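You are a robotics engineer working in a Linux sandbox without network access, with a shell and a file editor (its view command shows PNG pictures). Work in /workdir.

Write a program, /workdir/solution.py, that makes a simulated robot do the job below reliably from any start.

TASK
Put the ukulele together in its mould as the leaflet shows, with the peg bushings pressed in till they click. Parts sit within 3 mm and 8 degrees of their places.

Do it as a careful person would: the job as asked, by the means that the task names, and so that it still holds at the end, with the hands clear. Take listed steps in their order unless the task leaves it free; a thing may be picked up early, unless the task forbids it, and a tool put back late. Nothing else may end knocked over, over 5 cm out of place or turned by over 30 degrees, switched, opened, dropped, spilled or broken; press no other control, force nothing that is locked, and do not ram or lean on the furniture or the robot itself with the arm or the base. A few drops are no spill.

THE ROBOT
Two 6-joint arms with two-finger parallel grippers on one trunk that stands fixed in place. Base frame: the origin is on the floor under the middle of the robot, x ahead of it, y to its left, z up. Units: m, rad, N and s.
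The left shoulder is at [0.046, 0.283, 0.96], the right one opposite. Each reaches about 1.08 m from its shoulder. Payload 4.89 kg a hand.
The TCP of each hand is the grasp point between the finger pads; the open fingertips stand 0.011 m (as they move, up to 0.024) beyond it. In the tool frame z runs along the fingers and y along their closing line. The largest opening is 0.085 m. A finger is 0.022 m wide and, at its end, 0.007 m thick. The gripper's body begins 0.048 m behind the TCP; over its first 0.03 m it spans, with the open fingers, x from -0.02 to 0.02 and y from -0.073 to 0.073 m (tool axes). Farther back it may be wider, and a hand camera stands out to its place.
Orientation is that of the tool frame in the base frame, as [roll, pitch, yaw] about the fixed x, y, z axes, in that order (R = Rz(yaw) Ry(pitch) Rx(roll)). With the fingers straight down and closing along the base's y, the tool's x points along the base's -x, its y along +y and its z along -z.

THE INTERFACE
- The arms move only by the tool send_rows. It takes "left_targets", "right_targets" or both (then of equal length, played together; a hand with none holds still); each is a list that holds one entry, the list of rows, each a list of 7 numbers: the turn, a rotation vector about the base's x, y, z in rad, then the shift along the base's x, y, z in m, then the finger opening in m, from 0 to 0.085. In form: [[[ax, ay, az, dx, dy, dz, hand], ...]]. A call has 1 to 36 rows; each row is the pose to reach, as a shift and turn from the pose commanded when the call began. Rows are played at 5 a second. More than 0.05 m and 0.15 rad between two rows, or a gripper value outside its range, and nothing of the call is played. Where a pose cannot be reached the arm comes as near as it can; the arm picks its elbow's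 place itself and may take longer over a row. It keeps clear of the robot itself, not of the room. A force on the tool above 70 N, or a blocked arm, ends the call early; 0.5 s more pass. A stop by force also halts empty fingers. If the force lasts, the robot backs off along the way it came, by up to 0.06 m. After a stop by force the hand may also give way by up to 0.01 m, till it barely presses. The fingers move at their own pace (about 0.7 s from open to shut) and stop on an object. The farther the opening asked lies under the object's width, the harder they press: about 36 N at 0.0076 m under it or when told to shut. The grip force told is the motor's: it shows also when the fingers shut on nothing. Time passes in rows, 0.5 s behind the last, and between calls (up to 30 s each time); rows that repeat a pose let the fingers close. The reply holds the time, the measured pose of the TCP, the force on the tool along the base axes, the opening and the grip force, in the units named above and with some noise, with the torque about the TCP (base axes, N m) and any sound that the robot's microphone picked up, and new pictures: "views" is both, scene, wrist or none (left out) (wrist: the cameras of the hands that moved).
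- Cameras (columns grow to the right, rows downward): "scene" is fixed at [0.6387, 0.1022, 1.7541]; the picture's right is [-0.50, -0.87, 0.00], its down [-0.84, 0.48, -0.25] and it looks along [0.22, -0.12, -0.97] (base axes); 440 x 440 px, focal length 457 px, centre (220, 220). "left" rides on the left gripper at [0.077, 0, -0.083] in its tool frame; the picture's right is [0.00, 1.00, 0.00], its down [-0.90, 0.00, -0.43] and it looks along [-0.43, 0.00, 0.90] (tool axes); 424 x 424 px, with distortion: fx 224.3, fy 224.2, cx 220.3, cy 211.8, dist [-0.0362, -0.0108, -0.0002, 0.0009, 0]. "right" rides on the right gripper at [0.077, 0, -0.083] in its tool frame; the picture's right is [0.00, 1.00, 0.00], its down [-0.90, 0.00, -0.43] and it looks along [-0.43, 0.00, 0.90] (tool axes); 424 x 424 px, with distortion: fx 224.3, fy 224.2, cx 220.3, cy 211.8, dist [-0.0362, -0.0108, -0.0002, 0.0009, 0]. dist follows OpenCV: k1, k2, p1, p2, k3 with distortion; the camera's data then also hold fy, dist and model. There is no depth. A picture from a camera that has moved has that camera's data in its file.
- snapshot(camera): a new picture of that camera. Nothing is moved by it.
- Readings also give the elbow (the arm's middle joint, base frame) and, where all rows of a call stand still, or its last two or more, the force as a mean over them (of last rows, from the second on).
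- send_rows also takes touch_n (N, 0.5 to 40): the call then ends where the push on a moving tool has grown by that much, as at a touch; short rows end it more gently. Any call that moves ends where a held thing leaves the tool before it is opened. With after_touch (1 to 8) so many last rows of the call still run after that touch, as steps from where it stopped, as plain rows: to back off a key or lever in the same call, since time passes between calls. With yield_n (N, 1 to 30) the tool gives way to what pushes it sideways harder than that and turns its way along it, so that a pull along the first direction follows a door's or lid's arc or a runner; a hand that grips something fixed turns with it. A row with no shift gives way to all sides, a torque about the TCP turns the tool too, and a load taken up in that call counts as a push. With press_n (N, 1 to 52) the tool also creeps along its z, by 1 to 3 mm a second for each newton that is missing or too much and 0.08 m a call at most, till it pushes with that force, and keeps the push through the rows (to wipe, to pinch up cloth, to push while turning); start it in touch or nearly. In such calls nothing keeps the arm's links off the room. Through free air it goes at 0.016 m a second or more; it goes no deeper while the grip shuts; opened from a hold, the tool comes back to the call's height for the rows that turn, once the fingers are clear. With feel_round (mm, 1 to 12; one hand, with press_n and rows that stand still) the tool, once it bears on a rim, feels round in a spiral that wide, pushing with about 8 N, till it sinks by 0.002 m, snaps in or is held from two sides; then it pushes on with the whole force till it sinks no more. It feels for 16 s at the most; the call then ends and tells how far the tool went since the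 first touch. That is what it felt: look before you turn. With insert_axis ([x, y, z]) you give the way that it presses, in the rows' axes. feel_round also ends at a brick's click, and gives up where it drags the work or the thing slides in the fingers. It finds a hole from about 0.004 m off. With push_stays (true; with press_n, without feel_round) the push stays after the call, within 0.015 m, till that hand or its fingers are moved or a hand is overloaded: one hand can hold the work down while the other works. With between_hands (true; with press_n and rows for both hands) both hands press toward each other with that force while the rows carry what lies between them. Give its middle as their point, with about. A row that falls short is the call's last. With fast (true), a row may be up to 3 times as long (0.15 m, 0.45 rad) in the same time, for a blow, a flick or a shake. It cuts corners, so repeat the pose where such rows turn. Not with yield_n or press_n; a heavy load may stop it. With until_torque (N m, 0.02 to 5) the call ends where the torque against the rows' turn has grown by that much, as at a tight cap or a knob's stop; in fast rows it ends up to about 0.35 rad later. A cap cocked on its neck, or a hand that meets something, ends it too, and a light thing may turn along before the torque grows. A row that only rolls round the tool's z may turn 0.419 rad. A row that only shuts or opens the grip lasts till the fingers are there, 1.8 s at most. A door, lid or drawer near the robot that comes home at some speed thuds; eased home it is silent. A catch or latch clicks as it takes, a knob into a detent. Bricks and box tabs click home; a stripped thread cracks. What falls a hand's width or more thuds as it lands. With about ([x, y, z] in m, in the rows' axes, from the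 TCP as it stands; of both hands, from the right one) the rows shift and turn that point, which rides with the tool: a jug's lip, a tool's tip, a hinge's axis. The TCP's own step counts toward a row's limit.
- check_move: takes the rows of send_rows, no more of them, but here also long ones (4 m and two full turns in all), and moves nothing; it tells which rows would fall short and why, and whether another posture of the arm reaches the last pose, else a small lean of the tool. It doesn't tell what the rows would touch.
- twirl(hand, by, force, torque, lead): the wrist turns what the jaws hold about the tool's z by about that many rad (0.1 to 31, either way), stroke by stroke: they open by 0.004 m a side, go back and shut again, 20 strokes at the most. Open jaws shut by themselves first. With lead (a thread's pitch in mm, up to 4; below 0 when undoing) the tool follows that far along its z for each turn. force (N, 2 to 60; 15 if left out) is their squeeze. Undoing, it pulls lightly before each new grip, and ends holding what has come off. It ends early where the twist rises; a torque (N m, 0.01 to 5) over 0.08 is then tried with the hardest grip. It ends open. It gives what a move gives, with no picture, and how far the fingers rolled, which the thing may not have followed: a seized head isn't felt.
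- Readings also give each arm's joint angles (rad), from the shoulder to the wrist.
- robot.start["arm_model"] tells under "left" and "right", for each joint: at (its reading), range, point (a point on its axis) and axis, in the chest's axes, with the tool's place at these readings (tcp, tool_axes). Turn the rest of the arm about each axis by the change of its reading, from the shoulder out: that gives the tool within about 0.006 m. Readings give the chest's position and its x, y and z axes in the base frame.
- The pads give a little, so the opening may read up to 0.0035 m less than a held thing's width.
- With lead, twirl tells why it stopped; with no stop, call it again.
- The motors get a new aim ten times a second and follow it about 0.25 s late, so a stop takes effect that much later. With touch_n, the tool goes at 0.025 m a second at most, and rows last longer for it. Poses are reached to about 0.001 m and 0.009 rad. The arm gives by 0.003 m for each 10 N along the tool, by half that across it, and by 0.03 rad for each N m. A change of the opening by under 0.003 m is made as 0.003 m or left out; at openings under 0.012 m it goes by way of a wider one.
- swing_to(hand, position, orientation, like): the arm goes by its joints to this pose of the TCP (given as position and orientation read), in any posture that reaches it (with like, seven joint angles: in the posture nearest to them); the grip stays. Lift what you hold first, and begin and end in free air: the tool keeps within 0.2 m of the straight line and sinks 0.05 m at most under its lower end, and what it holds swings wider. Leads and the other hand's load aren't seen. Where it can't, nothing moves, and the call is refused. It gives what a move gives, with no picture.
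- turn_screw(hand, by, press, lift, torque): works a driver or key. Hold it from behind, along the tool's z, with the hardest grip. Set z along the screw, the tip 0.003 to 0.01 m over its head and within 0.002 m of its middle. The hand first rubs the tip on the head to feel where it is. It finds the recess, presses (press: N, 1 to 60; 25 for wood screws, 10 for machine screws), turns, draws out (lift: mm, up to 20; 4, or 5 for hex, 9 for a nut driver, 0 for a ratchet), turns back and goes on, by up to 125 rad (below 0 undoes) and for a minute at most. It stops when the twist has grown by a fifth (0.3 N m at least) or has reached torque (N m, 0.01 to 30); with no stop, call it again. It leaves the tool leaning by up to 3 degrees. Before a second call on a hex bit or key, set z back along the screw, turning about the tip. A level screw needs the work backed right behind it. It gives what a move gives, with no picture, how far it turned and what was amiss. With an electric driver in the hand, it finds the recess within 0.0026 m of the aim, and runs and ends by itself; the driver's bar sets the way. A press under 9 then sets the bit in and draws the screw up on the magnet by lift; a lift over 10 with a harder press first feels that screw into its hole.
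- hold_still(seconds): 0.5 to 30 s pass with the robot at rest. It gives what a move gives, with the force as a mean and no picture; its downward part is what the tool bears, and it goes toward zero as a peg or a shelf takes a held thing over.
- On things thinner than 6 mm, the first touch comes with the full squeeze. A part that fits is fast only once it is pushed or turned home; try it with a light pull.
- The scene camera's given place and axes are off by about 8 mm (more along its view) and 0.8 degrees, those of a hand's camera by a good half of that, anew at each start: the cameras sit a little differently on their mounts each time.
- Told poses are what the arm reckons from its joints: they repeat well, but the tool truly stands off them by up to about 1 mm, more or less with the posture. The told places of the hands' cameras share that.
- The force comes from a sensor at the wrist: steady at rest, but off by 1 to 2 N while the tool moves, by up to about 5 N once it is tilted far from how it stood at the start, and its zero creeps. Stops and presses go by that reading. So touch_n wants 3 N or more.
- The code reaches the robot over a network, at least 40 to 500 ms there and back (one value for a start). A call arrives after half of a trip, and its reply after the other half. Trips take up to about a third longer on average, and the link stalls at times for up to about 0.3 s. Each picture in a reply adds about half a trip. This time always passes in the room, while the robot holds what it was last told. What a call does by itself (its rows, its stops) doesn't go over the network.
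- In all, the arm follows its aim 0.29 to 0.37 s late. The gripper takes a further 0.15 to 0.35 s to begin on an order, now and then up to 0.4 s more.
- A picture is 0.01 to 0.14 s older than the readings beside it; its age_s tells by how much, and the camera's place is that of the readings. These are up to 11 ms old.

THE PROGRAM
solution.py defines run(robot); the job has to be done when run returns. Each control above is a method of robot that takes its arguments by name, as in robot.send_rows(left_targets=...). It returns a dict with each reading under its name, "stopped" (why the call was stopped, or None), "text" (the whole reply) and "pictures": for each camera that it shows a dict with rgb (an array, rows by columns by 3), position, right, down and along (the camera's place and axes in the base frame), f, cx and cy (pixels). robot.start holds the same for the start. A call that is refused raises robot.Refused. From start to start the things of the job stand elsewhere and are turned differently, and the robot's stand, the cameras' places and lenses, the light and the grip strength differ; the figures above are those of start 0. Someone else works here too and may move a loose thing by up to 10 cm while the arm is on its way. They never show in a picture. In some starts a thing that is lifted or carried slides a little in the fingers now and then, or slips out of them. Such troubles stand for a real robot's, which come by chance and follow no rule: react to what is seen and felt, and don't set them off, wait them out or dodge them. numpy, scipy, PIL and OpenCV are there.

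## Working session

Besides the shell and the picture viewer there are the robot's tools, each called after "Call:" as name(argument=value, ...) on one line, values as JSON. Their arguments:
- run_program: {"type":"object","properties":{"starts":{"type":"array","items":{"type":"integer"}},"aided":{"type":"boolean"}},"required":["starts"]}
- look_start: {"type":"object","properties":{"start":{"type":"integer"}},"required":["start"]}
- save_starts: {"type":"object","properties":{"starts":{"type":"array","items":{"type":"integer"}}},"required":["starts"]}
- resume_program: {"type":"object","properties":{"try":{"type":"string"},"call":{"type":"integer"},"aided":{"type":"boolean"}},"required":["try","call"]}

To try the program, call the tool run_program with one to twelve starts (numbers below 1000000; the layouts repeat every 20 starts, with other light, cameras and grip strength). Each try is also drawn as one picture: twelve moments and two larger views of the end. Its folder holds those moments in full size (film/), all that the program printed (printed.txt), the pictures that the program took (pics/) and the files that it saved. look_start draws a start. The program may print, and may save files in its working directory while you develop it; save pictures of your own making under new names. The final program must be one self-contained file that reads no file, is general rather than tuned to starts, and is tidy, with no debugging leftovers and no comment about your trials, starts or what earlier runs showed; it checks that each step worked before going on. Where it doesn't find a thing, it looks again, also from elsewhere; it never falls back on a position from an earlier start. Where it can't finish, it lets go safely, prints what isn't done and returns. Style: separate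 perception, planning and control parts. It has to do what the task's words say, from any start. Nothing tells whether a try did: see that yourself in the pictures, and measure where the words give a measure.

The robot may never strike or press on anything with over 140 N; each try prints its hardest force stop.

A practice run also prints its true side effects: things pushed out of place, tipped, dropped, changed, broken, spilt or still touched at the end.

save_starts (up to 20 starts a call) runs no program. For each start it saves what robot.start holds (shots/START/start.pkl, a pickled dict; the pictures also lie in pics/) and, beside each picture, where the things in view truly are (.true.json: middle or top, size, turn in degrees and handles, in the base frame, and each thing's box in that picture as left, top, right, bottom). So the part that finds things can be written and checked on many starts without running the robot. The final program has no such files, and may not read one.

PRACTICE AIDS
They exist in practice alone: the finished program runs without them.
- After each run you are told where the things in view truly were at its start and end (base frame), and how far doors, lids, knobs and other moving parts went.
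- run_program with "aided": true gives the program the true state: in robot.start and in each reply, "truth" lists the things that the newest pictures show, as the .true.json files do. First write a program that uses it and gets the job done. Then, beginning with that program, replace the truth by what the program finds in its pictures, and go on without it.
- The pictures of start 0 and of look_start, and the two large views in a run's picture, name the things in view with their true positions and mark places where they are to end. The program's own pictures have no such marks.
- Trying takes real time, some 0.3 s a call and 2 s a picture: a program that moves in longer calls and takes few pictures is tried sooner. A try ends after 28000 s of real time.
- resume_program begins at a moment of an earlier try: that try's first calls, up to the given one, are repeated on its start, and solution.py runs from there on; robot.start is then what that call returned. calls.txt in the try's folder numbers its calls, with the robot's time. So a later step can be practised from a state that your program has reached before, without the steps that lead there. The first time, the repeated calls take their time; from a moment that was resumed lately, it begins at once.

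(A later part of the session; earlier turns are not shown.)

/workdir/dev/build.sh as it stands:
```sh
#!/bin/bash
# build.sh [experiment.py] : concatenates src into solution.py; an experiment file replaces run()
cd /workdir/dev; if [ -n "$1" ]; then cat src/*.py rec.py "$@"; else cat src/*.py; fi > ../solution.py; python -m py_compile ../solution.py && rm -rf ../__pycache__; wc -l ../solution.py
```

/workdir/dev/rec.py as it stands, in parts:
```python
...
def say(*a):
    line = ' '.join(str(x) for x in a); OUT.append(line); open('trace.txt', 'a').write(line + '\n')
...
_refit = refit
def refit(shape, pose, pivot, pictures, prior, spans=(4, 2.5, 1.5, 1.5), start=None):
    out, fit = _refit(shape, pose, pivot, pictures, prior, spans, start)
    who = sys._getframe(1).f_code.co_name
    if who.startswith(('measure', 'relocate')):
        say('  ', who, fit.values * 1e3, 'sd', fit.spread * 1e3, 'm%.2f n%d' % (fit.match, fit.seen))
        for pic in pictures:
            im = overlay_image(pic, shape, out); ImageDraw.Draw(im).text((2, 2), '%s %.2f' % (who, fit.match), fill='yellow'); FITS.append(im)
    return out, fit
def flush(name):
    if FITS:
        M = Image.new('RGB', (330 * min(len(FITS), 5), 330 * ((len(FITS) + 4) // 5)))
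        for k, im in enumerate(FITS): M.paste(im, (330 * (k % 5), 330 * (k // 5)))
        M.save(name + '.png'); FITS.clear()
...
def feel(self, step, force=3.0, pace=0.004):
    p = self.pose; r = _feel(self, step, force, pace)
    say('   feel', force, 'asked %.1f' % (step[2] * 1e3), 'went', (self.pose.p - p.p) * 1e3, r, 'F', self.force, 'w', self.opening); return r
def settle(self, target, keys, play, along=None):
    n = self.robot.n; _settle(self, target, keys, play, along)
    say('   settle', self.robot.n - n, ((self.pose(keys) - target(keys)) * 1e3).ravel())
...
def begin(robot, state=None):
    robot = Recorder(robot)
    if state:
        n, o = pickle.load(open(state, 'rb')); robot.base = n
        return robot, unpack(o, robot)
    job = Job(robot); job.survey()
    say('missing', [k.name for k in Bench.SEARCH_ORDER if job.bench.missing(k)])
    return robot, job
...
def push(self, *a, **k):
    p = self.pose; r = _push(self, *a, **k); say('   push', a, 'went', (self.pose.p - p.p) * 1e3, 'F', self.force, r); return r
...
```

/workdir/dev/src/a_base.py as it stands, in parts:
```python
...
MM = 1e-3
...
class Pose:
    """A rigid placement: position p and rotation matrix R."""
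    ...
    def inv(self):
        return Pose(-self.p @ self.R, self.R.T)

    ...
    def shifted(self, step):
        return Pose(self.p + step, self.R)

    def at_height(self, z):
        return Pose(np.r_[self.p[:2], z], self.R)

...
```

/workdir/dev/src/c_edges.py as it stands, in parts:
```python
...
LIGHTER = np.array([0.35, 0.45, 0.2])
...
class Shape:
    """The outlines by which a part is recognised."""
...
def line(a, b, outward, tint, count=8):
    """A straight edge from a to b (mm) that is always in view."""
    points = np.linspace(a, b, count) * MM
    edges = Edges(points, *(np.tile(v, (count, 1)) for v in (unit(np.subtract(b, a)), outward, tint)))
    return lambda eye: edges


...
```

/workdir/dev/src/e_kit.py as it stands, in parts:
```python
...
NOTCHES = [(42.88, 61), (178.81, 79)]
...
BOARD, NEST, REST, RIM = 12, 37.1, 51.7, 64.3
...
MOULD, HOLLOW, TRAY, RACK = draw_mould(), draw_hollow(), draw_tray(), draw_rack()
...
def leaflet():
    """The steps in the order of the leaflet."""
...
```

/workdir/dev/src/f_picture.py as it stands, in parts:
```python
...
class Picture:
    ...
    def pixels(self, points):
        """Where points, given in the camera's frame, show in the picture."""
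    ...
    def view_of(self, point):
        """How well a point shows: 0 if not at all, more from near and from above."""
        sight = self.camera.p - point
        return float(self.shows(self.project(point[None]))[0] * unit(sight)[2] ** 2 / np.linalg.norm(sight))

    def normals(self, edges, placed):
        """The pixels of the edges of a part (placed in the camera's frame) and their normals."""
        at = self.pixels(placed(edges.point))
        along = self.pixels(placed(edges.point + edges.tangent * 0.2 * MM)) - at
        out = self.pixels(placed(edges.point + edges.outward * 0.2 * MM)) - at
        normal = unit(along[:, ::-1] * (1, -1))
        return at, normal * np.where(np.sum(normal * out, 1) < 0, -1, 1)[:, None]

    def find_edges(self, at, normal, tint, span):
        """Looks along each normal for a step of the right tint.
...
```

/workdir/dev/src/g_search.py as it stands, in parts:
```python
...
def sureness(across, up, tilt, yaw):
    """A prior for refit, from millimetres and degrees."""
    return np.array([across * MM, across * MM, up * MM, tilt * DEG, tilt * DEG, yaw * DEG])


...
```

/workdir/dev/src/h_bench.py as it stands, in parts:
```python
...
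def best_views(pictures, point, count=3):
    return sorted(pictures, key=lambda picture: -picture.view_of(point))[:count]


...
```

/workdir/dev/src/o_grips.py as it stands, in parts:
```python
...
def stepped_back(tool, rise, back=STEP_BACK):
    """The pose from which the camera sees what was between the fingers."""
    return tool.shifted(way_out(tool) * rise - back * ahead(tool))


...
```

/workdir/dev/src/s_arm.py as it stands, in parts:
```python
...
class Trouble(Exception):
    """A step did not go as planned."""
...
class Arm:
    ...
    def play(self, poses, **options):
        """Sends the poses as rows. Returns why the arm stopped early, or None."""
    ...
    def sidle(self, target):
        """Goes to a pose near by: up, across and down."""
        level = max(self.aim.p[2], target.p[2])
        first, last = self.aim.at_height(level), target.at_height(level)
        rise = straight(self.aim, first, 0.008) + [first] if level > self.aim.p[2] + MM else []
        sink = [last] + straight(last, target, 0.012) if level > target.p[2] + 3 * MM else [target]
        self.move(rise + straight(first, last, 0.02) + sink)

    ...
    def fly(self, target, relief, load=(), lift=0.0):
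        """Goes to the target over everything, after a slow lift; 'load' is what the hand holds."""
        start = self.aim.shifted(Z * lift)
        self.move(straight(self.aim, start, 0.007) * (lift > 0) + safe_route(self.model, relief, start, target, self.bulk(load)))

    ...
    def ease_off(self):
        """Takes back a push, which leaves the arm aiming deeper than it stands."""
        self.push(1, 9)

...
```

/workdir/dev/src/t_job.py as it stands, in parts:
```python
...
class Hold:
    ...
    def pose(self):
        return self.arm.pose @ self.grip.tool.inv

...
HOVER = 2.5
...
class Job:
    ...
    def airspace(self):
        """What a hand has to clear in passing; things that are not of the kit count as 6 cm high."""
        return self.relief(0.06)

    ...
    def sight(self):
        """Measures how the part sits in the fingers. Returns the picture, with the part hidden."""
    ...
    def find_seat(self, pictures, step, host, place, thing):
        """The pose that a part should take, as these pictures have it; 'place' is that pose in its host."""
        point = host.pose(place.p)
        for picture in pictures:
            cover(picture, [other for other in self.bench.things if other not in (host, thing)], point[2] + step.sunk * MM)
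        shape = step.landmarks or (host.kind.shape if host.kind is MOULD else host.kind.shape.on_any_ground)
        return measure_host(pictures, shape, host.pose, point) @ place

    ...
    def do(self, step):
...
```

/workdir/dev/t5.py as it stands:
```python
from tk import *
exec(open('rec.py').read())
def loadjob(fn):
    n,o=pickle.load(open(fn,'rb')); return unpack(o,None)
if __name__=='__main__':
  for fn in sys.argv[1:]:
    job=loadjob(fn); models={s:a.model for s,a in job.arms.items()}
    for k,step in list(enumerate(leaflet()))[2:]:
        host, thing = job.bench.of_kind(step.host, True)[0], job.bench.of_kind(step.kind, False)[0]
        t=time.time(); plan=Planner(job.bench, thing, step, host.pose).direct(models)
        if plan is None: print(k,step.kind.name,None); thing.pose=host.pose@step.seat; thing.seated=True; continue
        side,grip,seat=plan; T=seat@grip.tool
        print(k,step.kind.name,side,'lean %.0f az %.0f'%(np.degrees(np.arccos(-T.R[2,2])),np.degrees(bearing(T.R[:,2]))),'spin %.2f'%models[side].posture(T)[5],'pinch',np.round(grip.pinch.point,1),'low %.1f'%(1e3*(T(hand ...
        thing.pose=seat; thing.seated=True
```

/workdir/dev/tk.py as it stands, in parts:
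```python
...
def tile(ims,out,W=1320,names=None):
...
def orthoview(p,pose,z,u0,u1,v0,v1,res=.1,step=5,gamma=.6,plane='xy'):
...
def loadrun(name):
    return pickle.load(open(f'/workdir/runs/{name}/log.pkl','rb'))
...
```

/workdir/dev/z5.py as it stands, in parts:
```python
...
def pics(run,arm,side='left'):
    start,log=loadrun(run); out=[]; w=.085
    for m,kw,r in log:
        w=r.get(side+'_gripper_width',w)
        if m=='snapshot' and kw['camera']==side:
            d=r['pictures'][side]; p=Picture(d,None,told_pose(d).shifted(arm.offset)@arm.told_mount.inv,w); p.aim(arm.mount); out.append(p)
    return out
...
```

View /workdir/runs/031_start20/fit01.png

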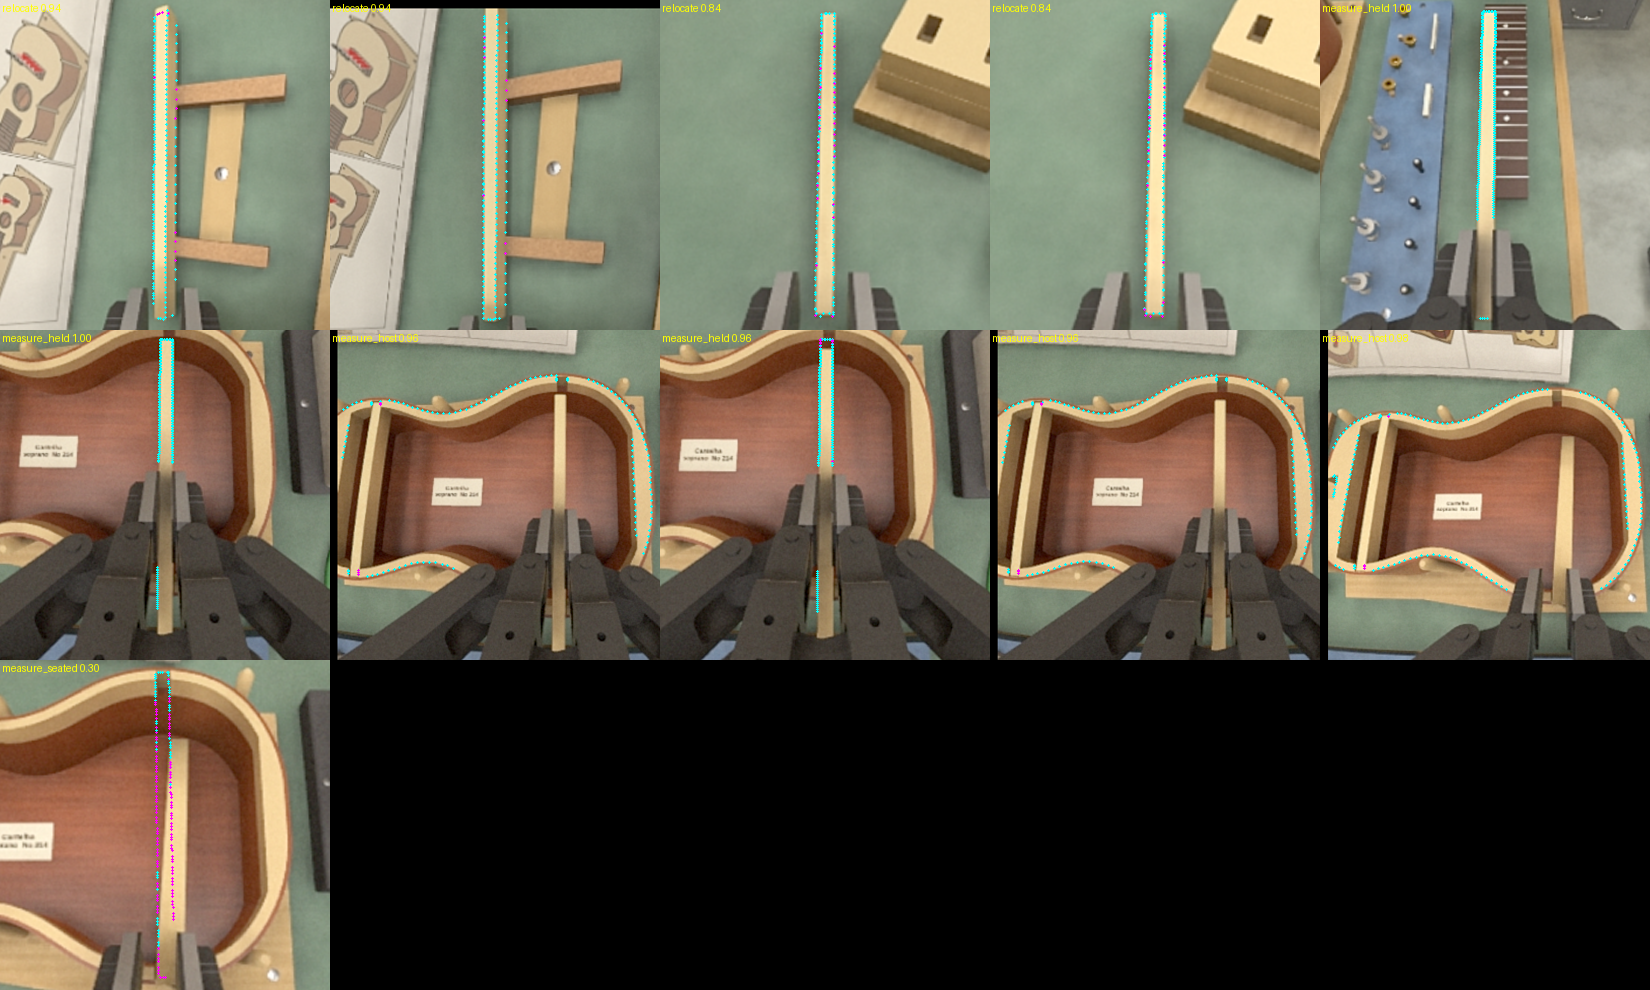

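```bash
cd /workdir/dev; cat tk.py | head -70; cat z5.py; cat src/c_edges.py | sed -n 1,175p
```

```text
# dev toolkit
import sys,os,pickle,glob
for f in sorted(glob.glob('/workdir/dev/src/*.py')): exec(compile(open(f).read(),f,'exec'))
from PIL import Image,ImageDraw
np.set_printoptions(suppress=True,linewidth=200,precision=2)
def told(pic):
    u,_,v=np.linalg.svd(np.array([pic['right'],pic['down'],pic['along']]).T); return Pose(pic['position'],u@v)
def overlay(pic,items,scale=4,pad=15,size=None,gamma=.8):
    """items: (shape, placed in camera frame)"""
    A=[]
    for shape,placed in items:
        e=shape(placed.inv.p); e=e.only(pic.shows(pic.pixels(placed(e.point))))
        if len(e.point)==0: continue
        at,n=pic.normals(e,placed); off,w=pic.find_edges(at,n,e.tint,1.5); A.append((at,(abs(off)<.8)&(w>.2)))
    at=np.concatenate([a for a,_ in A]) if A else np.array([[0,0],[423,423.]]); ok=np.concatenate([a for _,a in A]) if A else np.zeros(2,bool)
    lo=np.maximum(at.min(0)-pad,0).astype(int); hi=np.minimum(at.max(0)+pad,pic.rgb.shape[0]).astype(int)
    if size: scale=size/(hi-lo).max()
    im=Image.fromarray((255*(pic.rgb/255)**gamma).astype(np.uint8)).crop((*lo,*hi)); im=im.resize((int(im.width*scale),int(im.height*scale)),Image.BICUBIC); d=ImageDraw.Draw(im)
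    for p,o in zip((at-lo+.5)*scale,ok): d.ellipse([p[0]-1,p[1]-1,p[0]+1,p[1]+1],fill=(0,255,255) if o else (255,0,255))
    return im
def tile(ims,out,W=1320,names=None):
    x=y=h=0; pos=[]
    for i in ims:
        if x+i.width>W and x>0: x=0;y+=h;h=0
        pos.append((x,y)); x+=i.width; h=max(h,i.height)
    M=Image.new('RGB',(W,y+h))
    for k,(i,p) in enumerate(zip(ims,pos)):
        M.paste(i,p)
        if names: ImageDraw.Draw(M).text((p[0]+2,p[1]+2),str(names[k]),fill=(255,255,0))
    M.save(f'/workdir/v/{out}.png')
def survey():
    G=pickle.load(open('/workdir/dev/g2.pkl','rb')); P={}
    for s,fn in {'0':'004_start0','21':'010_start21','0b':'005_start0'}.items():
        for e in pickle.load(open(f'/workdir/runs/{fn}/log.pkl','rb')):
            m=CAMERA_MOUNT.nudged(G['mounts'][s.rstrip('b'),e['hand']]); t=told(e['pic'])@CAMERA_MOUNT.inv; n=(s,e['name'])
            if n in G['cams']: t=Pose(*G['cams'][n])@m.inv
            P[s+e['name']]=Picture(e['pic'],t@m,t,e['w'])
    return P,{k:Pose(*v) for k,v in G['poses'].items()}
def zoom(p,point,mm=30,size=330,gamma=.7,marks=()):
    c=p.project(np.array(point,float)); r=mm*MM*p.focal[0]/p.camera.inv(np.array(point,float))[2]; s=size/(2*r)
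    M=np.array([[s,0,size/2-s*c[0]],[0,s,size/2-s*c[1]]]); o=cv2.warpAffine(p.rgb,M,(size,size),flags=cv2.INTER_CUBIC)
    im=Image.fromarray((255*(np.clip(o,0,255)/255)**gamma).astype(np.uint8)); d=ImageDraw.Draw(im)
    for shape,pose in marks:
        e=shape(pose.inv(p.camera.p))
        if len(e.point):
            for u in p.project(pose(e.point))@M[:,:2].T+M[:,2]: d.ellipse([u[0]-.8,u[1]-.8,u[0]+.8,u[1]+.8],fill='cyan')
    return im
def orthoview(p,pose,z,u0,u1,v0,v1,res=.1,step=5,gamma=.6,plane='xy'):
    U,V=np.meshgrid(np.arange(u0,u1,res),np.arange(v0,v1,res)); P=pose(np.stack([U,V,0*U+z] if plane=='xy' else [U,0*U+z,-V] if plane=='xz' else [0*U+z,U,-V],-1)*MM)
    o=cv2.remap(p.rgb,p.project(P).astype(np.float32),None,cv2.INTER_CUBIC)
    im=Image.fromarray((255*(np.clip(o,0,255)/255)**gamma).astype(np.uint8)); d=ImageDraw.Draw(im)
    for u in range(-300,300,step):
        d.text(((u-u0)/res-8,14),str(u),fill='yellow'); d.text((0,(u-v0)/res-5),str(u),fill='yellow')
        for v in range(-100,100,step):
            x,y=(u-u0)/res,(v-v0)/res; d.line([x-2,y,x+2,y],fill='cyan'); d.line([x,y-2,x,y+2],fill='cyan')
    return im
def dimfit(make,D,inst,sig={},psig=(1,1,.1,1,1,1),spans=(3,2,1.5,1.5),hide=True):
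    """inst: [(pose,[pictures])]; fits dims and poses by nearest model point"""
    keys=list(D); n=len(keys); v=np.zeros(n+6*len(inst)); s=np.r_[[sig.get(k,2.) for k in keys],np.tile(psig,len(inst))]
    dd=lambda v:{k:D[k]+v[i] for i,k in enumerate(keys)}; po=lambda v,i:inst[i][0].nudged(v[n+6*i:n+6*i+6]*MM)
    def model(S,v,i,p):
        pl=p.camera.inv@po(v,i); e=S(pl.inv.p); return e,*p.normals(e,pl)
    for span in spans:
        S=make(type('g',(),dd(v))); obs=[]
        for i,(_,ps) in enumerate(inst):
            for p in ps:
                if hide: p.clear[:]=1; p.hide(p.tool,hand_pieces(p.opening))
                e,at,nm=model(S,v,i,p); ok=p.shows(at)
                if ok.any(): off,w=p.find_edges(at[ok],nm[ok],e.tint[ok],span); obs.append((i,p,at[ok],nm[ok],off,w))
        def res(v,only=None):
from t5 import *
job=loadjob('/workdir/runs/022_start37/state12.pkl'); arm=job.arms['left']
def pics(run,arm,side='left'):
    start,log=loadrun(run); out=[]; w=.085
    for m,kw,r in log:
        w=r.get(side+'_gripper_width',w)
        if m=='snapshot' and kw['camera']==side:
            d=r['pictures'][side]; p=Picture(d,None,told_pose(d).shifted(arm.offset)@arm.told_mount.inv,w); p.aim(arm.mount); out.append(p)
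    return out
if __name__=='__main__':
    neck=job.bench.of_kind(NECK,True)[0].pose; fb=job.bench.of_kind(FRETBOARD,False)[0].pose
    P=pics('022_start37',arm); Q=pics('020_start37',arm)
    ims=[]
    for p,po in [(P[2],neck),(Q[3],neck)]:
        for u in (-14.82,-170.76):
            pt=po(np.array([u,0,NECK_TOP])*MM)
            if p.uncovered().shows(p.project(pt[None]))[0]: ims.append(zoom(p,pt,8,marks=[(Shape(ring(u,0,3,NECK_TOP,LIGHTER),ring(u,0,3,NECK_TOP+4,LIGHTER)),po)]))
    sv,mould=surveyset('011_start22')
    b=Bench(mould); b.take_stock(sv,[NECK,FRETBOARD]); n2=b.of_kind(NECK,False)[0].pose; f2=b.of_kind(FRETBOARD,False)[0].pose
    for p in [Q[0],Q[1]]:
        n0=loadjob('/workdir/runs/016_start37/state07.pkl').bench.of_kind(NECK,False)[0].pose
        for u in (-14.82,-170.76):
            pt=n0(np.array([u,0,NECK_TOP])*MM)
            if p.uncovered().shows(p.project(pt[None]))[0]: ims.append(zoom(p,pt,8))
    for p in P[:2]:
        for u in (-95.3,60.68):
            pt=fb(np.array([u,0,4.7])*MM)
            if p.uncovered().shows(p.project(pt[None]))[0]: ims.append(zoom(p,pt,8))
    tile(ims,'a')


# ======================================================================================
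# Drawings of the gripper and the kit
# ======================================================================================

@dataclass
class Edges:
    """Sample points on the outlines that a part shows, in the part's own frame."""
    point: np.ndarray
    tangent: np.ndarray
    outward: np.ndarray
    tint: np.ndarray

    @staticmethod
    def join(parts):
        return Edges(*(np.concatenate([getattr(e, name) for e in parts])
                       for name in ("point", "tangent", "outward", "tint")))

    def only(self, chosen):
        return Edges(self.point[chosen], self.tangent[chosen], self.outward[chosen],
                     self.tint[chosen])


# How the inside of an outline differs from its outside, as weights on log red, green, blue.
LIGHTER = np.array([0.35, 0.45, 0.2])
DARKER = -LIGHTER
REDDER = np.array([1.0, -1.0, 0.0])
WARMER = np.array([0.7, 0.0, -0.7])
PALER = 0.6 * (LIGHTER + WARMER)
EITHER = np.zeros(3)


class Outline:
    """A level line through corners (mm), with the inside on its left.

    With a depth it is the top of a wall. Where that wall faces the camera, 'facing' says
    whether its "top" edge, its "foot" or "none" of them is to be matched.
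    """

    def __init__(self, corners, z, tint, closed=True, depth=0.0, facing="top", pitch=2.0,
                 margin=0.8):
        corners = np.asarray(corners, float)
        ends = np.roll(corners, -1, 0)
        points, tangents = [], []
        for a, b in list(zip(corners, ends))[:None if closed else -1]:
            length = np.linalg.norm(b - a)
            count = max(1, round((length - 2 * margin) / pitch))
            at = margin + (np.arange(count) + 0.5) / count * (length - 2 * margin)
            points.append(a + np.outer(at / length, b - a))
            tangents.append(np.tile(unit(b - a), (count, 1)))
        points, tangents = np.concatenate(points), np.concatenate(tangents)
        tangents = np.c_[tangents, np.zeros(len(points))]
        self.edges = Edges(np.c_[points, np.full(len(points), z)] * MM, tangents,
                           np.cross(tangents, Z), np.tile(tint, (len(points), 1)))
        self.depth, self.facing = depth * MM, facing

    def __call__(self, eye):
        e = self.edges
        if self.facing == "top":
            return e
        faces = np.sum((eye - e.point) * e.outward, 1) > 0
        if self.facing == "none":
            return e.only(~faces)
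        return Edges(e.point - np.outer(faces, Z * self.depth), e.tangent, e.outward, e.tint)


def ring(x, y, diameter, z, tint, count=14, **wall):
    angles = np.arange(count) * 2 * np.pi / count
    radius = diameter / 2 / np.cos(np.pi / count)
    corners = np.c_[x + radius * np.cos(angles), y + radius * np.sin(angles)]
    return Outline(corners, z, tint, pitch=99, margin=0, **wall)


def box(x, y, length, width, z, tint, **wall):
    corners = np.array([(-1, -1), (1, -1), (1, 1), (-1, 1)]) * (length / 2, width / 2) + (x, y)
    return Outline(corners, z, tint, **wall)


def both_sides(corners, z, tint, **wall):
    """An open line on the side of negative y, and its mirror image."""
    corners = np.asarray(corners, float)
    return [Outline(c, z, tint, closed=False, **wall) for c in (corners, corners[::-1] * (1, -1))]


def curve(knots, inset=0.0, count=90):
    """A smooth line through the knots, moved to its left by inset."""
    knots = np.asarray(knots, float)
    marks = np.r_[0, np.cumsum(np.linalg.norm(np.diff(knots, axis=0), axis=1))]
    spline, at = CubicSpline(marks, knots), np.linspace(0, marks[-1], count)
    return spline(at) + inset * unit(spline(at, 1))[:, ::-1] * (-1, 1)


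class Shape:
    """The outlines by which a part is recognised."""

    def __init__(self, *outlines):
        self.outlines = outlines

    def __call__(self, eye):
        return Edges.join([outline(eye) for outline in self.outlines])

    def above(self, level):
        """What shows of a part that is sunk in up to this level (mm)."""
        return Shape(*[outline.above(level * MM) if isinstance(outline, Silhouette) else outline
                       for outline in self.outlines])

    def on_any_ground(self, eye):
        """The same edges, whichever side of them is the lighter."""
        edges = self(eye)
        return Edges(edges.point, edges.tangent, edges.outward, 0 * edges.tint)


def line(a, b, outward, tint, count=8):
    """A straight edge from a to b (mm) that is always in view."""
    points = np.linspace(a, b, count) * MM
    edges = Edges(points, *(np.tile(v, (count, 1)) for v in (unit(np.subtract(b, a)), outward, tint)))
    return lambda eye: edges


def prism(corners, low, high):
    """The corner points of an upright convex piece."""
    return np.array([(x, y, z) for z in (low, high) for x, y in corners]) * MM


def block(x, y, length, width, low, high):
    return prism(np.array([(-1, -1), (1, -1), (1, 1), (-1, 1)]) * (length / 2, width / 2) + (x, y), low, high)


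def turned(*profile, x=0.0, y=0.0):
    """The points of a convex piece with round sections, each given as (diameter, z)."""
    angles = np.arange(24) * np.pi / 12
    return np.array([(x + d / 2 * np.cos(a), y + d / 2 * np.sin(a), z) for d, z in profile for a in angles]) * MM


class Silhouette:
    """The outer outline of convex pieces, as seen from any side."""

    def __init__(self, pieces, tint, pitch=1.2):
        self.pieces, self.tint, self.pitch = pieces, tint, pitch * MM

    def above(self, level):
        pieces = [np.maximum(piece, (-1, -1, level)) for piece in self.pieces if piece[:, 2].max() > level]
        return Silhouette(pieces, self.tint, self.pitch / MM)

    def __call__(self, eye):
        ahead = unit(np.concatenate(self.pieces).mean(0) - eye)
        across = np.linalg.svd(ahead[None])[2][1:]
        across[1] = np.cross(ahead, across[0])

        def flat(points):
            return np.float32(1e3 * (points - eye) @ across.T / ((points - eye) @ ahead)[:, None])

        rims = [piece[cv2.convexHull(flat(piece), returnPoints=False)[:, 0]] for piece in self.pieces]
        found = []
        for rim in rims:
            steps = np.roll(rim, -1, 0) - rim
            seen = np.linalg.norm(np.cross(steps, ahead), axis=1) + 1e-9
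            marks = np.r_[0, np.cumsum(seen)]
            at = np.arange(self.pitch / 2, marks[-1], self.pitch)
            side = np.searchsorted(marks, at) - 1
            points = rim[side] + steps[side] * ((at - marks[side]) / seen[side])[:, None]
            edges = Edges(points, unit(steps[side]), unit(np.cross(steps[side], points - eye)),
                          np.tile(self.tint, (len(at), 1)))
            others = [flat(other) for other in rims if other is not rim]
            found.append(edges.only(np.array([
                all(cv2.pointPolygonTest(other, tuple(map(float, p)), True) < -4 for other in others)
                for p in flat(points)], bool)))
        return Edges.join(found)
```

```bash
cd /workdir/dev; sed -n '/^def loadrun/,$p' tk.py; cat > n1.py <<'E'
from t5 import *
from z5 import pics
ims=[]; names=[]
for run in ['031_start20','031_start22','031_start34']:
    job=loadjob(f'/workdir/runs/{run}/state00.pkl')
    P=[p for s in job.arms for p in pics(run,job.arms[s],s)[:5 if s=='left' else 4]]
    for x,y in NOTCHES:
      for sg in (1,-1):
        pt=job.bench.mould(np.array([x,sg*(y-2),RIM])*MM); p=best_views(P,pt,1)[0]
        po,fit=_refit(MOULD.shape,job.bench.mould,Pose(pt,job.bench.mould.R),[p],sureness(1.2,.6,.15,.3))
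        ims.append(orthoview(p,po@Pose(np.array([x,sg*y,0])*MM),RIM,-10,10,-10,10,res=.0625,step=2,gamma=1)); names.append(f'{run} {x} {sg} d%.0f'%(1e3*np.linalg.norm(p.camera.p-pt)))
tile(ims,'a',1280,names)
E
python n1.py
```

```text
def loadrun(name):
    return pickle.load(open(f'/workdir/runs/{name}/log.pkl','rb'))
def surveyset(name):
    """calibrated survey pictures of a run (cached)"""
    start,log=loadrun(name); P={'left':[],'right':[]}; w={s:start[s+'_gripper_width'] for s in P}
    for m,kw,r in log:
        if m=='snapshot':
            s=kw['camera']; tm=Arm(type('r',(),dict(start=start)),s).told_mount; d=r['pictures'][s]; P[s].append(Picture(d,None,told_pose(d)@tm.inv,w[s]))
    fn=f'/workdir/runs/{name}/cal.pkl'
    if not os.path.exists(fn):
        d=start['pictures']['scene']; mould=find_mould(Picture(d,told_pose(d)))[0]; C={}
        for s in P:
            m,mould,fit=calibrate(P[s][:5],mould); C[s]=(m.p,m.R,mould.p,mould.R); print(name,s,fit.values[:6]*1e3,fit.match)
        pickle.dump(C,open(fn,'wb'))
    C=pickle.load(open(fn,'rb')); mould=Pose(*C['left'][2:])
    for s in P:
        for p in P[s]: p.tool=p.tool.shifted(mould.p-C[s][2]); p.aim(Pose(*C[s][:2]))
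    return P['left']+P['right'],mouldTraceback (most recent call last):
  File "/workdir/dev/n1.py", line 10, in <module>
    po,fit=_refit(MOULD.shape,job.bench.mould,Pose(pt,job.bench.mould.R),[p],sureness(1.2,.6,.15,.3))
           ^^^^^^
NameError: name '_refit' is not defined. Did you mean: 'refit'?
```

View /workdir/v/a.png

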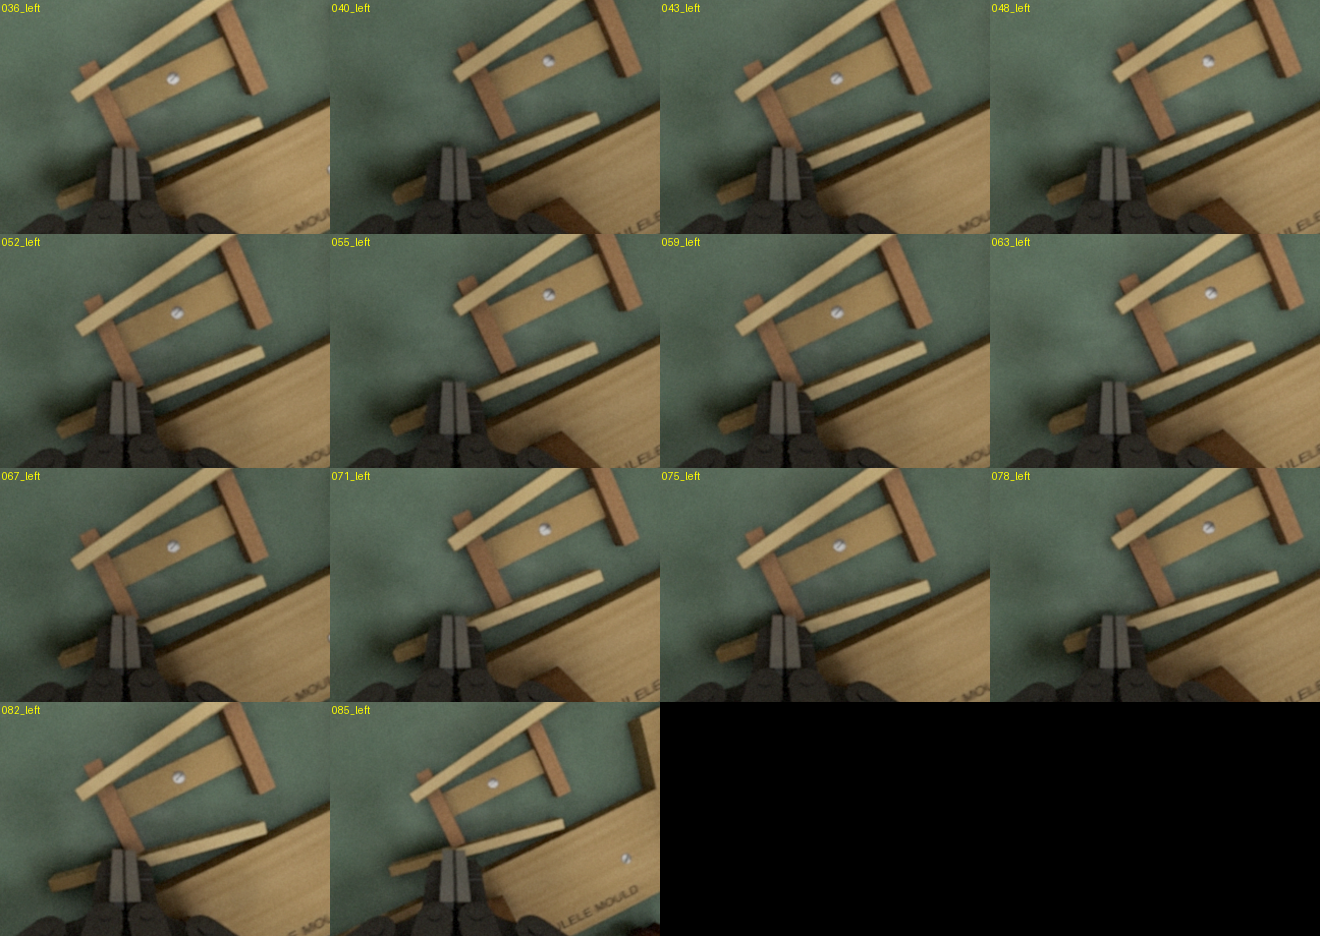

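```bash
cd /workdir/dev; sed -i 's/_refit(/refit(/' n1.py; python n1.py
```

```text
(no output)
```

View /workdir/v/a.png

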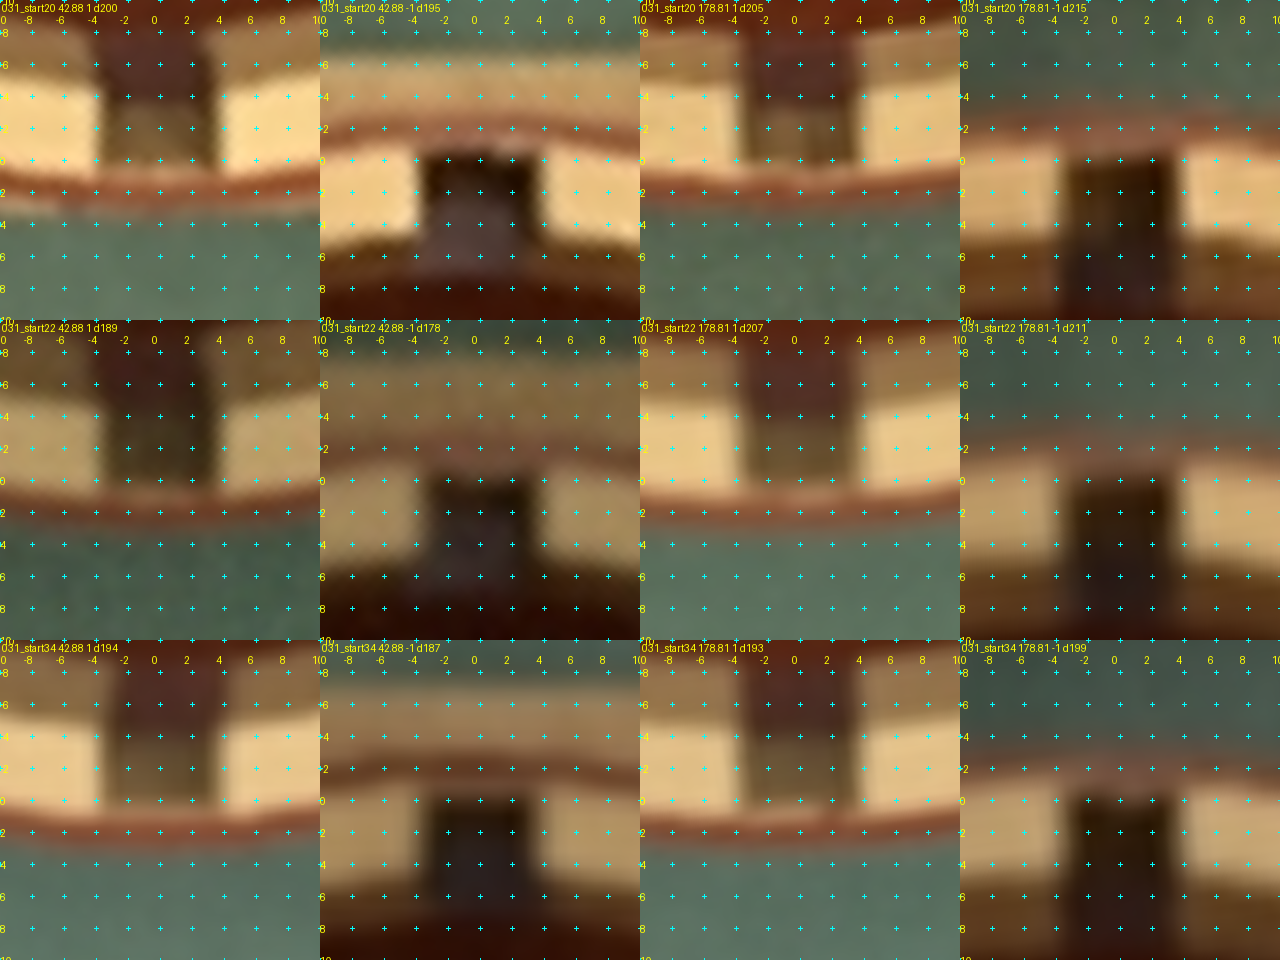

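```bash
cd /workdir/dev; cat > n2.py <<'E'
from t5 import *
from z5 import pics
res={}
for fn in sorted(glob.glob('/workdir/runs/0[123]*/state0[02].pkl')):
    run=fn.split('/')[3]
    try:
        job=loadjob(fn); st,log=loadrun(run)
        if st['t']>0: continue
    except Exception as e: continue
    P=[p for s in job.arms for p in pics(run,job.arms[s],s)[:5 if s=='left' else 4]]
    for p in P:
      for x,y in NOTCHES:
        for sg in (1,-1):
            pt=job.bench.mould(np.array([x,sg*(y-2),RIM])*MM)
            if p.view_of(pt)<3: continue
            po,fit=refit(MOULD.shape,job.bench.mould,Pose(pt,job.bench.mould.R),[p],sureness(1.2,.6,.15,.3))
            if fit.seen<100: continue
            o=[]
            for s in (-1,1):
                S=Shape(line((x+s*3.75,sg*(y-3.5),RIM),(x+s*3.75,sg*(y-.8),RIM),-s*X,LIGHTER,8)); pl=p.camera.inv@po; e=S(pl.inv.p)
                at,n=p.normals(e,pl); off,w=p.find_edges(at,n,e.tint,1.5); sc=np.einsum('nk,nk->n',p.pixels(pl(e.point+X*MM))-at,n)
                o.append(np.mean(off/sc))
            res.setdefault((x,sg),[]).append([*o,(po.inv(p.camera.p)[0]*1e3-x)])
for k,v in res.items():
    v=np.array(v); print(k,len(v),np.median(v,0),v.std(0),'mid',np.median(v[:,:2].mean(1)).round(2), np.polyfit(v[:,2],v[:,:2].mean(1),1)*(100,1))
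E
python n2.py
```

```text
(42.88, 1) 34 [-0.03  0.03 -3.47] [ 0.07  0.1  19.29] mid 0.0 [-0.01  0.01]
(42.88, -1) 34 [ 0.06 -0.03 -3.48] [ 0.13  0.13 19.3 ] mid -0.01 [-0.07 -0.  ]
(178.81, 1) 17 [-0.06 -0.01 -2.6 ] [0.05 0.05 1.6 ] mid -0.04 [ 0.71 -0.02]
(178.81, -1) 17 [ 0.05 -0.22 -2.6 ] [0.1  0.13 1.59] mid -0.08 [ 2.01 -0.01]
```

```bash
cd /workdir/dev; cat > x4.py <<'E'
STATE = '/workdir/runs/031_start20/state01.pkl'
def run(robot):
    try:
        robot, job = begin(robot, STATE)
        step = leaflet()[1]
        def insert(step, host, place):
            arm, thing = job.hold.arm, job.hold.thing
            first = True
            for dx, dy, force in [(0, 0, 4), (.7, 0, 4), (-.7, .7, 4), (0, -1.2, 4), (.5, 1.2, 4), (-.5, -1, 3), (.5, .5, 3), (0, 1.2, 3)]:
                view = stepped_back(host.pose @ place @ job.hold.grip.tool, (step.entry + HOVER) * MM)
                arm.fly(view, job.airspace(), job.hold.load, lift=0.014) if first else arm.sidle(view)
                first = False
                seat = job.find_seat([job.sight()], step, host, place, thing)
                tool = seat @ Pose(np.array([dx, dy, 0]) * MM) @ job.hold.grip.tool
                over = tool.shifted(Z * (step.entry + HOVER) * MM)
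                arm.sidle(over); arm.settle(over, job.hold.grip.tool.inv(np.c_[np.array(step.keys) * MM, np.zeros(2)]), .25 * MM)
                arm.feel(-Z * 0.0157, force=3, pace=.002)
                say('TRIAL', dx, dy, force, seat.inv(job.hold.pose.p) * 1e3)
                aim = arm.aim
                for k in range(4):
                    if (job.hold.pose.p - seat.p)[2] < 1.0 * MM: break
                    t = np.arange(1, 25) / 24 * 2 * np.pi
                    base = aim.at_height(arm.aim.p[2])
                    arm.play([base.shifted(seat.R @ (np.sin(3 * a) * 1.1, np.sin(a) * 1.5, 0) * MM) for a in t], press_n=force, insert_axis=[0, 0, -1])
                    say('   wiggle', seat.inv(job.hold.pose.p) * 1e3, 'F', arm.force, arm.reply['right_torque'])
                arm.push(6, 6); arm.ease_off()
                say('   end', seat.inv(job.hold.pose.p) * 1e3, arm.reply['right_torque'])
            raise Trouble('end')
        job.insert = insert
        job.do(step)
    except Exception:
        traceback.print_exc()
    flush('fit')
E
./build.sh x4.py
```

```text
2134 ../solution.py
```

Call:
resume_program(try="031_start20", call=51)

```text
start 20: the program ran to its end; ended at 355 s after 92 calls; force stops 0; side effects: none; picture: runs/032_start20/film.png
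truly, at the start (base frame, m): short brace middle [1.025, 0.117, 0.754], turned 1.0 degrees; long brace middle [1.074, 0.113, 0.754], turned 5.0 degrees; soundboard middle [0.757, 0.241, 0.756], turned -90.0 degrees; ukulele neck middle [0.885, 0.194, 0.768], turned -90.0 degrees; fretboard middle [0.701, -0.131, 0.754], turned -90.0 degrees; bridge middle [0.699, 0.05, 0.744], turned 20.0 degrees; tuning peg middle [0.813, 0.055, 0.769], turned -90.0 degrees; bridge pin middle [0.777, 0.06, 0.759], turned -90.0 degrees; tuning peg middle [0.813, 0.013, 0.769], turned -90.0 degrees; bridge pin middle [0.777, 0.026, 0.759], turned -90.0 degrees; tuning peg middle [0.813, -0.029, 0.769], turned -90.0 degrees; bridge pin middle [0.777, -0.008, 0.759], turned -90.0 degrees; tuning peg middle [0.813, -0.071, 0.769], turned -90.0 degrees; bridge pin middle [0.777, -0.042, 0.759], turned -90.0 degrees; string nut middle [0.777, -0.115, 0.756], turned 0.0 degrees; saddle middle [0.777, -0.2, 0.756], turned 0.0 degrees
truly, at the end (base frame, m): short brace middle [0.96, -0.047, 0.798], turned 90.0 degrees; long brace middle [0.981, -0.172, 0.788], turned -113.0 degrees; soundboard middle [0.757, 0.241, 0.756], turned -90.0 degrees; ukulele neck middle [0.885, 0.194, 0.768], turned -90.0 degrees; fretboard middle [0.701, -0.131, 0.754], turned -90.0 degrees; bridge middle [0.699, 0.05, 0.744], turned 20.0 degrees; tuning peg middle [0.813, 0.055, 0.769], turned -90.0 degrees; bridge pin middle [0.777, 0.06, 0.759], turned -90.0 degrees; tuning peg middle [0.813, 0.013, 0.769], turned -90.0 degrees; bridge pin middle [0.777, 0.026, 0.759], turned -90.0 degrees; tuning peg middle [0.813, -0.029, 0.769], turned -90.0 degrees; bridge pin middle [0.777, -0.008, 0.759], turned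 -90.0 degrees; tuning peg middle [0.813, -0.071, 0.769], turned -90.0 degrees; bridge pin middle [0.777, -0.042, 0.759], turned -90.0 degrees; string nut middle [0.777, -0.115, 0.756], turned 0.0 degrees; saddle middle [0.777, -0.2, 0.756], turned 0.0 degrees
the part slipped out of the fingers
Traceback (most recent call last):
  File "solution.py", line 2131, in run
    job.do(step)
    ~~~~~~^^^^^^
  File "solution.py", line 1966, in do
    return self.fit(step, thing, host, plan)
           ~~~~~~~~^^^^^^^^^^^^^^^^^^^^^^^^^
  File "solution.py", line 2089, in fit
    say('  plan', plan.side, pd(thing), '|', gd(plan.fetch or plan.grip, thing.pose), '|', gd(plan.grip, plan.seat), 'call', self.robot.n); _fit(self, step, thing, host, plan)
                                                                                                                                            ~~~~^^^^^^^^^^^^^^^^^^^^^^^^^^^^^^^
  File "solution.py", line 1952, in fit
    seat = self.insert(step, host, place)
  File "solution.py", line 2112, in insert
    arm.fly(view, job.airspace(), job.hold.load, lift=0.014) if first else arm.sidle(view)
                                                                           ~~~~~~~~~^^^^^^
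  File "solution.py", line 1589, in sidle
    self.move(rise + straight(first, last, 0.02) + sink)
    ~~~~~~~~~^^^^^^^^^^^^^^^^^^^^^^^^^^^^^^^^^^^^^^^^^^^
  File "solution.py", line 1573, in move
    stopped = self.play(poses + poses[-1:] * rest)
  File "solution.py", line 1566, in play
    raise Lost("the part slipped out of the fingers")
<run_path>.Lost: the part slipped out of the fingers
```

```bash
cd /workdir/runs; d=$(ls -d 0*/ | tail -1); echo $d; sed -n '/fingers 19/,$p' $d/trace.txt | grep -v measure_host | cut -c1-150
```

```text
032_start20/
```

```bash
cd /workdir/runs; d=032_start20; tail -42 $d/trace.txt | grep -v measure_host | cut -c1-250
```

```text
   settle 4 [ 0.24  0.08 -0.55  0.24  0.27  0.  ]
   feel 3 asked -15.7 went [-0.6 -0.3 -8.8] True F [ 2.3 -0.6  2. ] w 0.0067
TRIAL 0.7 0 4 [ 0.84 -0.33  5.14]
   wiggle [0.84 1.41 2.28] F [ 5.8 -0.7  4.6] [0.06, 0.11, 0.05]
   wiggle [0.44 1.04 1.43] F [ 9.6 -1.5  2.8] [0.02, 0.05, 0.03]
   wiggle [0.67 0.84 0.63] F [12.5 -0.8  4. ] [0.06, 0.01, 0.02]
   push (6, 6) went [ 0.   0.  -0.4] F [11.5 -1.3  6.7] 
   push (1, 9) went [ 0.   0.  -0.1] F [13.  -0.7  1.2] 
   end [0.67 0.78 0.09] [0.03, 0.03, 0.02]
   measure_held [-0.01  0.27  0.12 -0.27  6.6   9.3 ] sd [ 1.5   0.06  0.39  8.71 13.67  1.03] m0.66 n188
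   settle 4 [-0.17 -0.33 -0.38 -0.17 -0.13 -0.24]
   feel 3 asked -15.7 went [ -0.2  -0.2 -15.3] False F [ 1.8 -0.5  1.6] w 0.0067
TRIAL -0.7 0.7 4 [-0.27  0.39 -1.38]
   push (6, 6) went [ 0.3 -0.1 -6.9] F [ 1.9 -0.6  1.5] 
   push (1, 9) went [0.1 0.1 1. ] F [ 2.1 -0.4  0.8] 
   end [-0.27  0.79 -7.28] [0.07, 0.28, 0.01]
   measure_held [  0.04  -0.14   0.11  -0.18   2.38 -11.05] sd [ 1.5   0.06  0.39  8.71 13.82  1.03] m0.55 n193
   settle 1 [-0.1   0.12 -0.49 -0.1   0.24  0.02]
   feel 3 asked -15.7 went [  0.    0.1 -15.6] False F [ 2.4 -0.7  0.9] w 0.0067
TRIAL 0 -1.2 4 [-0.28 -1.3  -1.64]
   push (6, 6) went [-0.1 -0.2 -7.2] F [ 2.  -0.7  0.9] 
   push (1, 9) went [0.  0.  0.1] F [ 2.  -0.6  1. ] 
   end [-0.08 -1.4  -8.74] [0.09, 0.28, 0.03]
   measure_held [0.01 0.1  0.08 0.04 3.37 9.02] sd [ 1.5   0.07  0.4   8.71 13.86  1.14] m0.57 n188
   settle 1 [ 0.12  0.25  1.48  0.09  0.03 -1.61]
   feel 3 asked -15.7 went [  0.    0.  -15.5] False F [ 2.1 -0.7  1.5] w 0.0067
TRIAL 0.5 1.2 4 [ 0.36  1.31 -1.36]
   push (6, 6) went [-0.1  0.  -6.3] F [ 1.6 -0.9  1.2] 
   push (1, 9) went [0.1 0.1 0.1] F [ 2.  -0.7  1. ] 
   end [ 0.26  1.31 -7.56] [0.09, 0.3, 0.03]
   measure_held [ 0.02  0.04  0.09 -0.09  3.12  1.52] sd [ 1.5   0.08  0.4   8.71 13.85  1.3 ] m0.56 n188
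   settle 3 [ 0.22 -0.08 -0.25  0.21 -0.06  0.52]
   feel 3 asked -15.7 went [ -0.1  -0.1 -15.3] False F [ 2.2 -1.   1.6] w 0.0067
TRIAL -0.5 -1 3 [-0.33 -0.88 -0.96]
   push (6, 6) went [ 0.4 -0.1 -6.6] F [ 1.9 -0.6  1.2] 
   push (1, 9) went [0.  0.  0.2] F [ 1.9 -0.4  1.3] 
   end [-0.23 -0.48 -7.36] [0.08, 0.29, 0.02]
   ! stopped in row 8 (right hand): the held thing left the tool; the commanded pose is now the measured one
```

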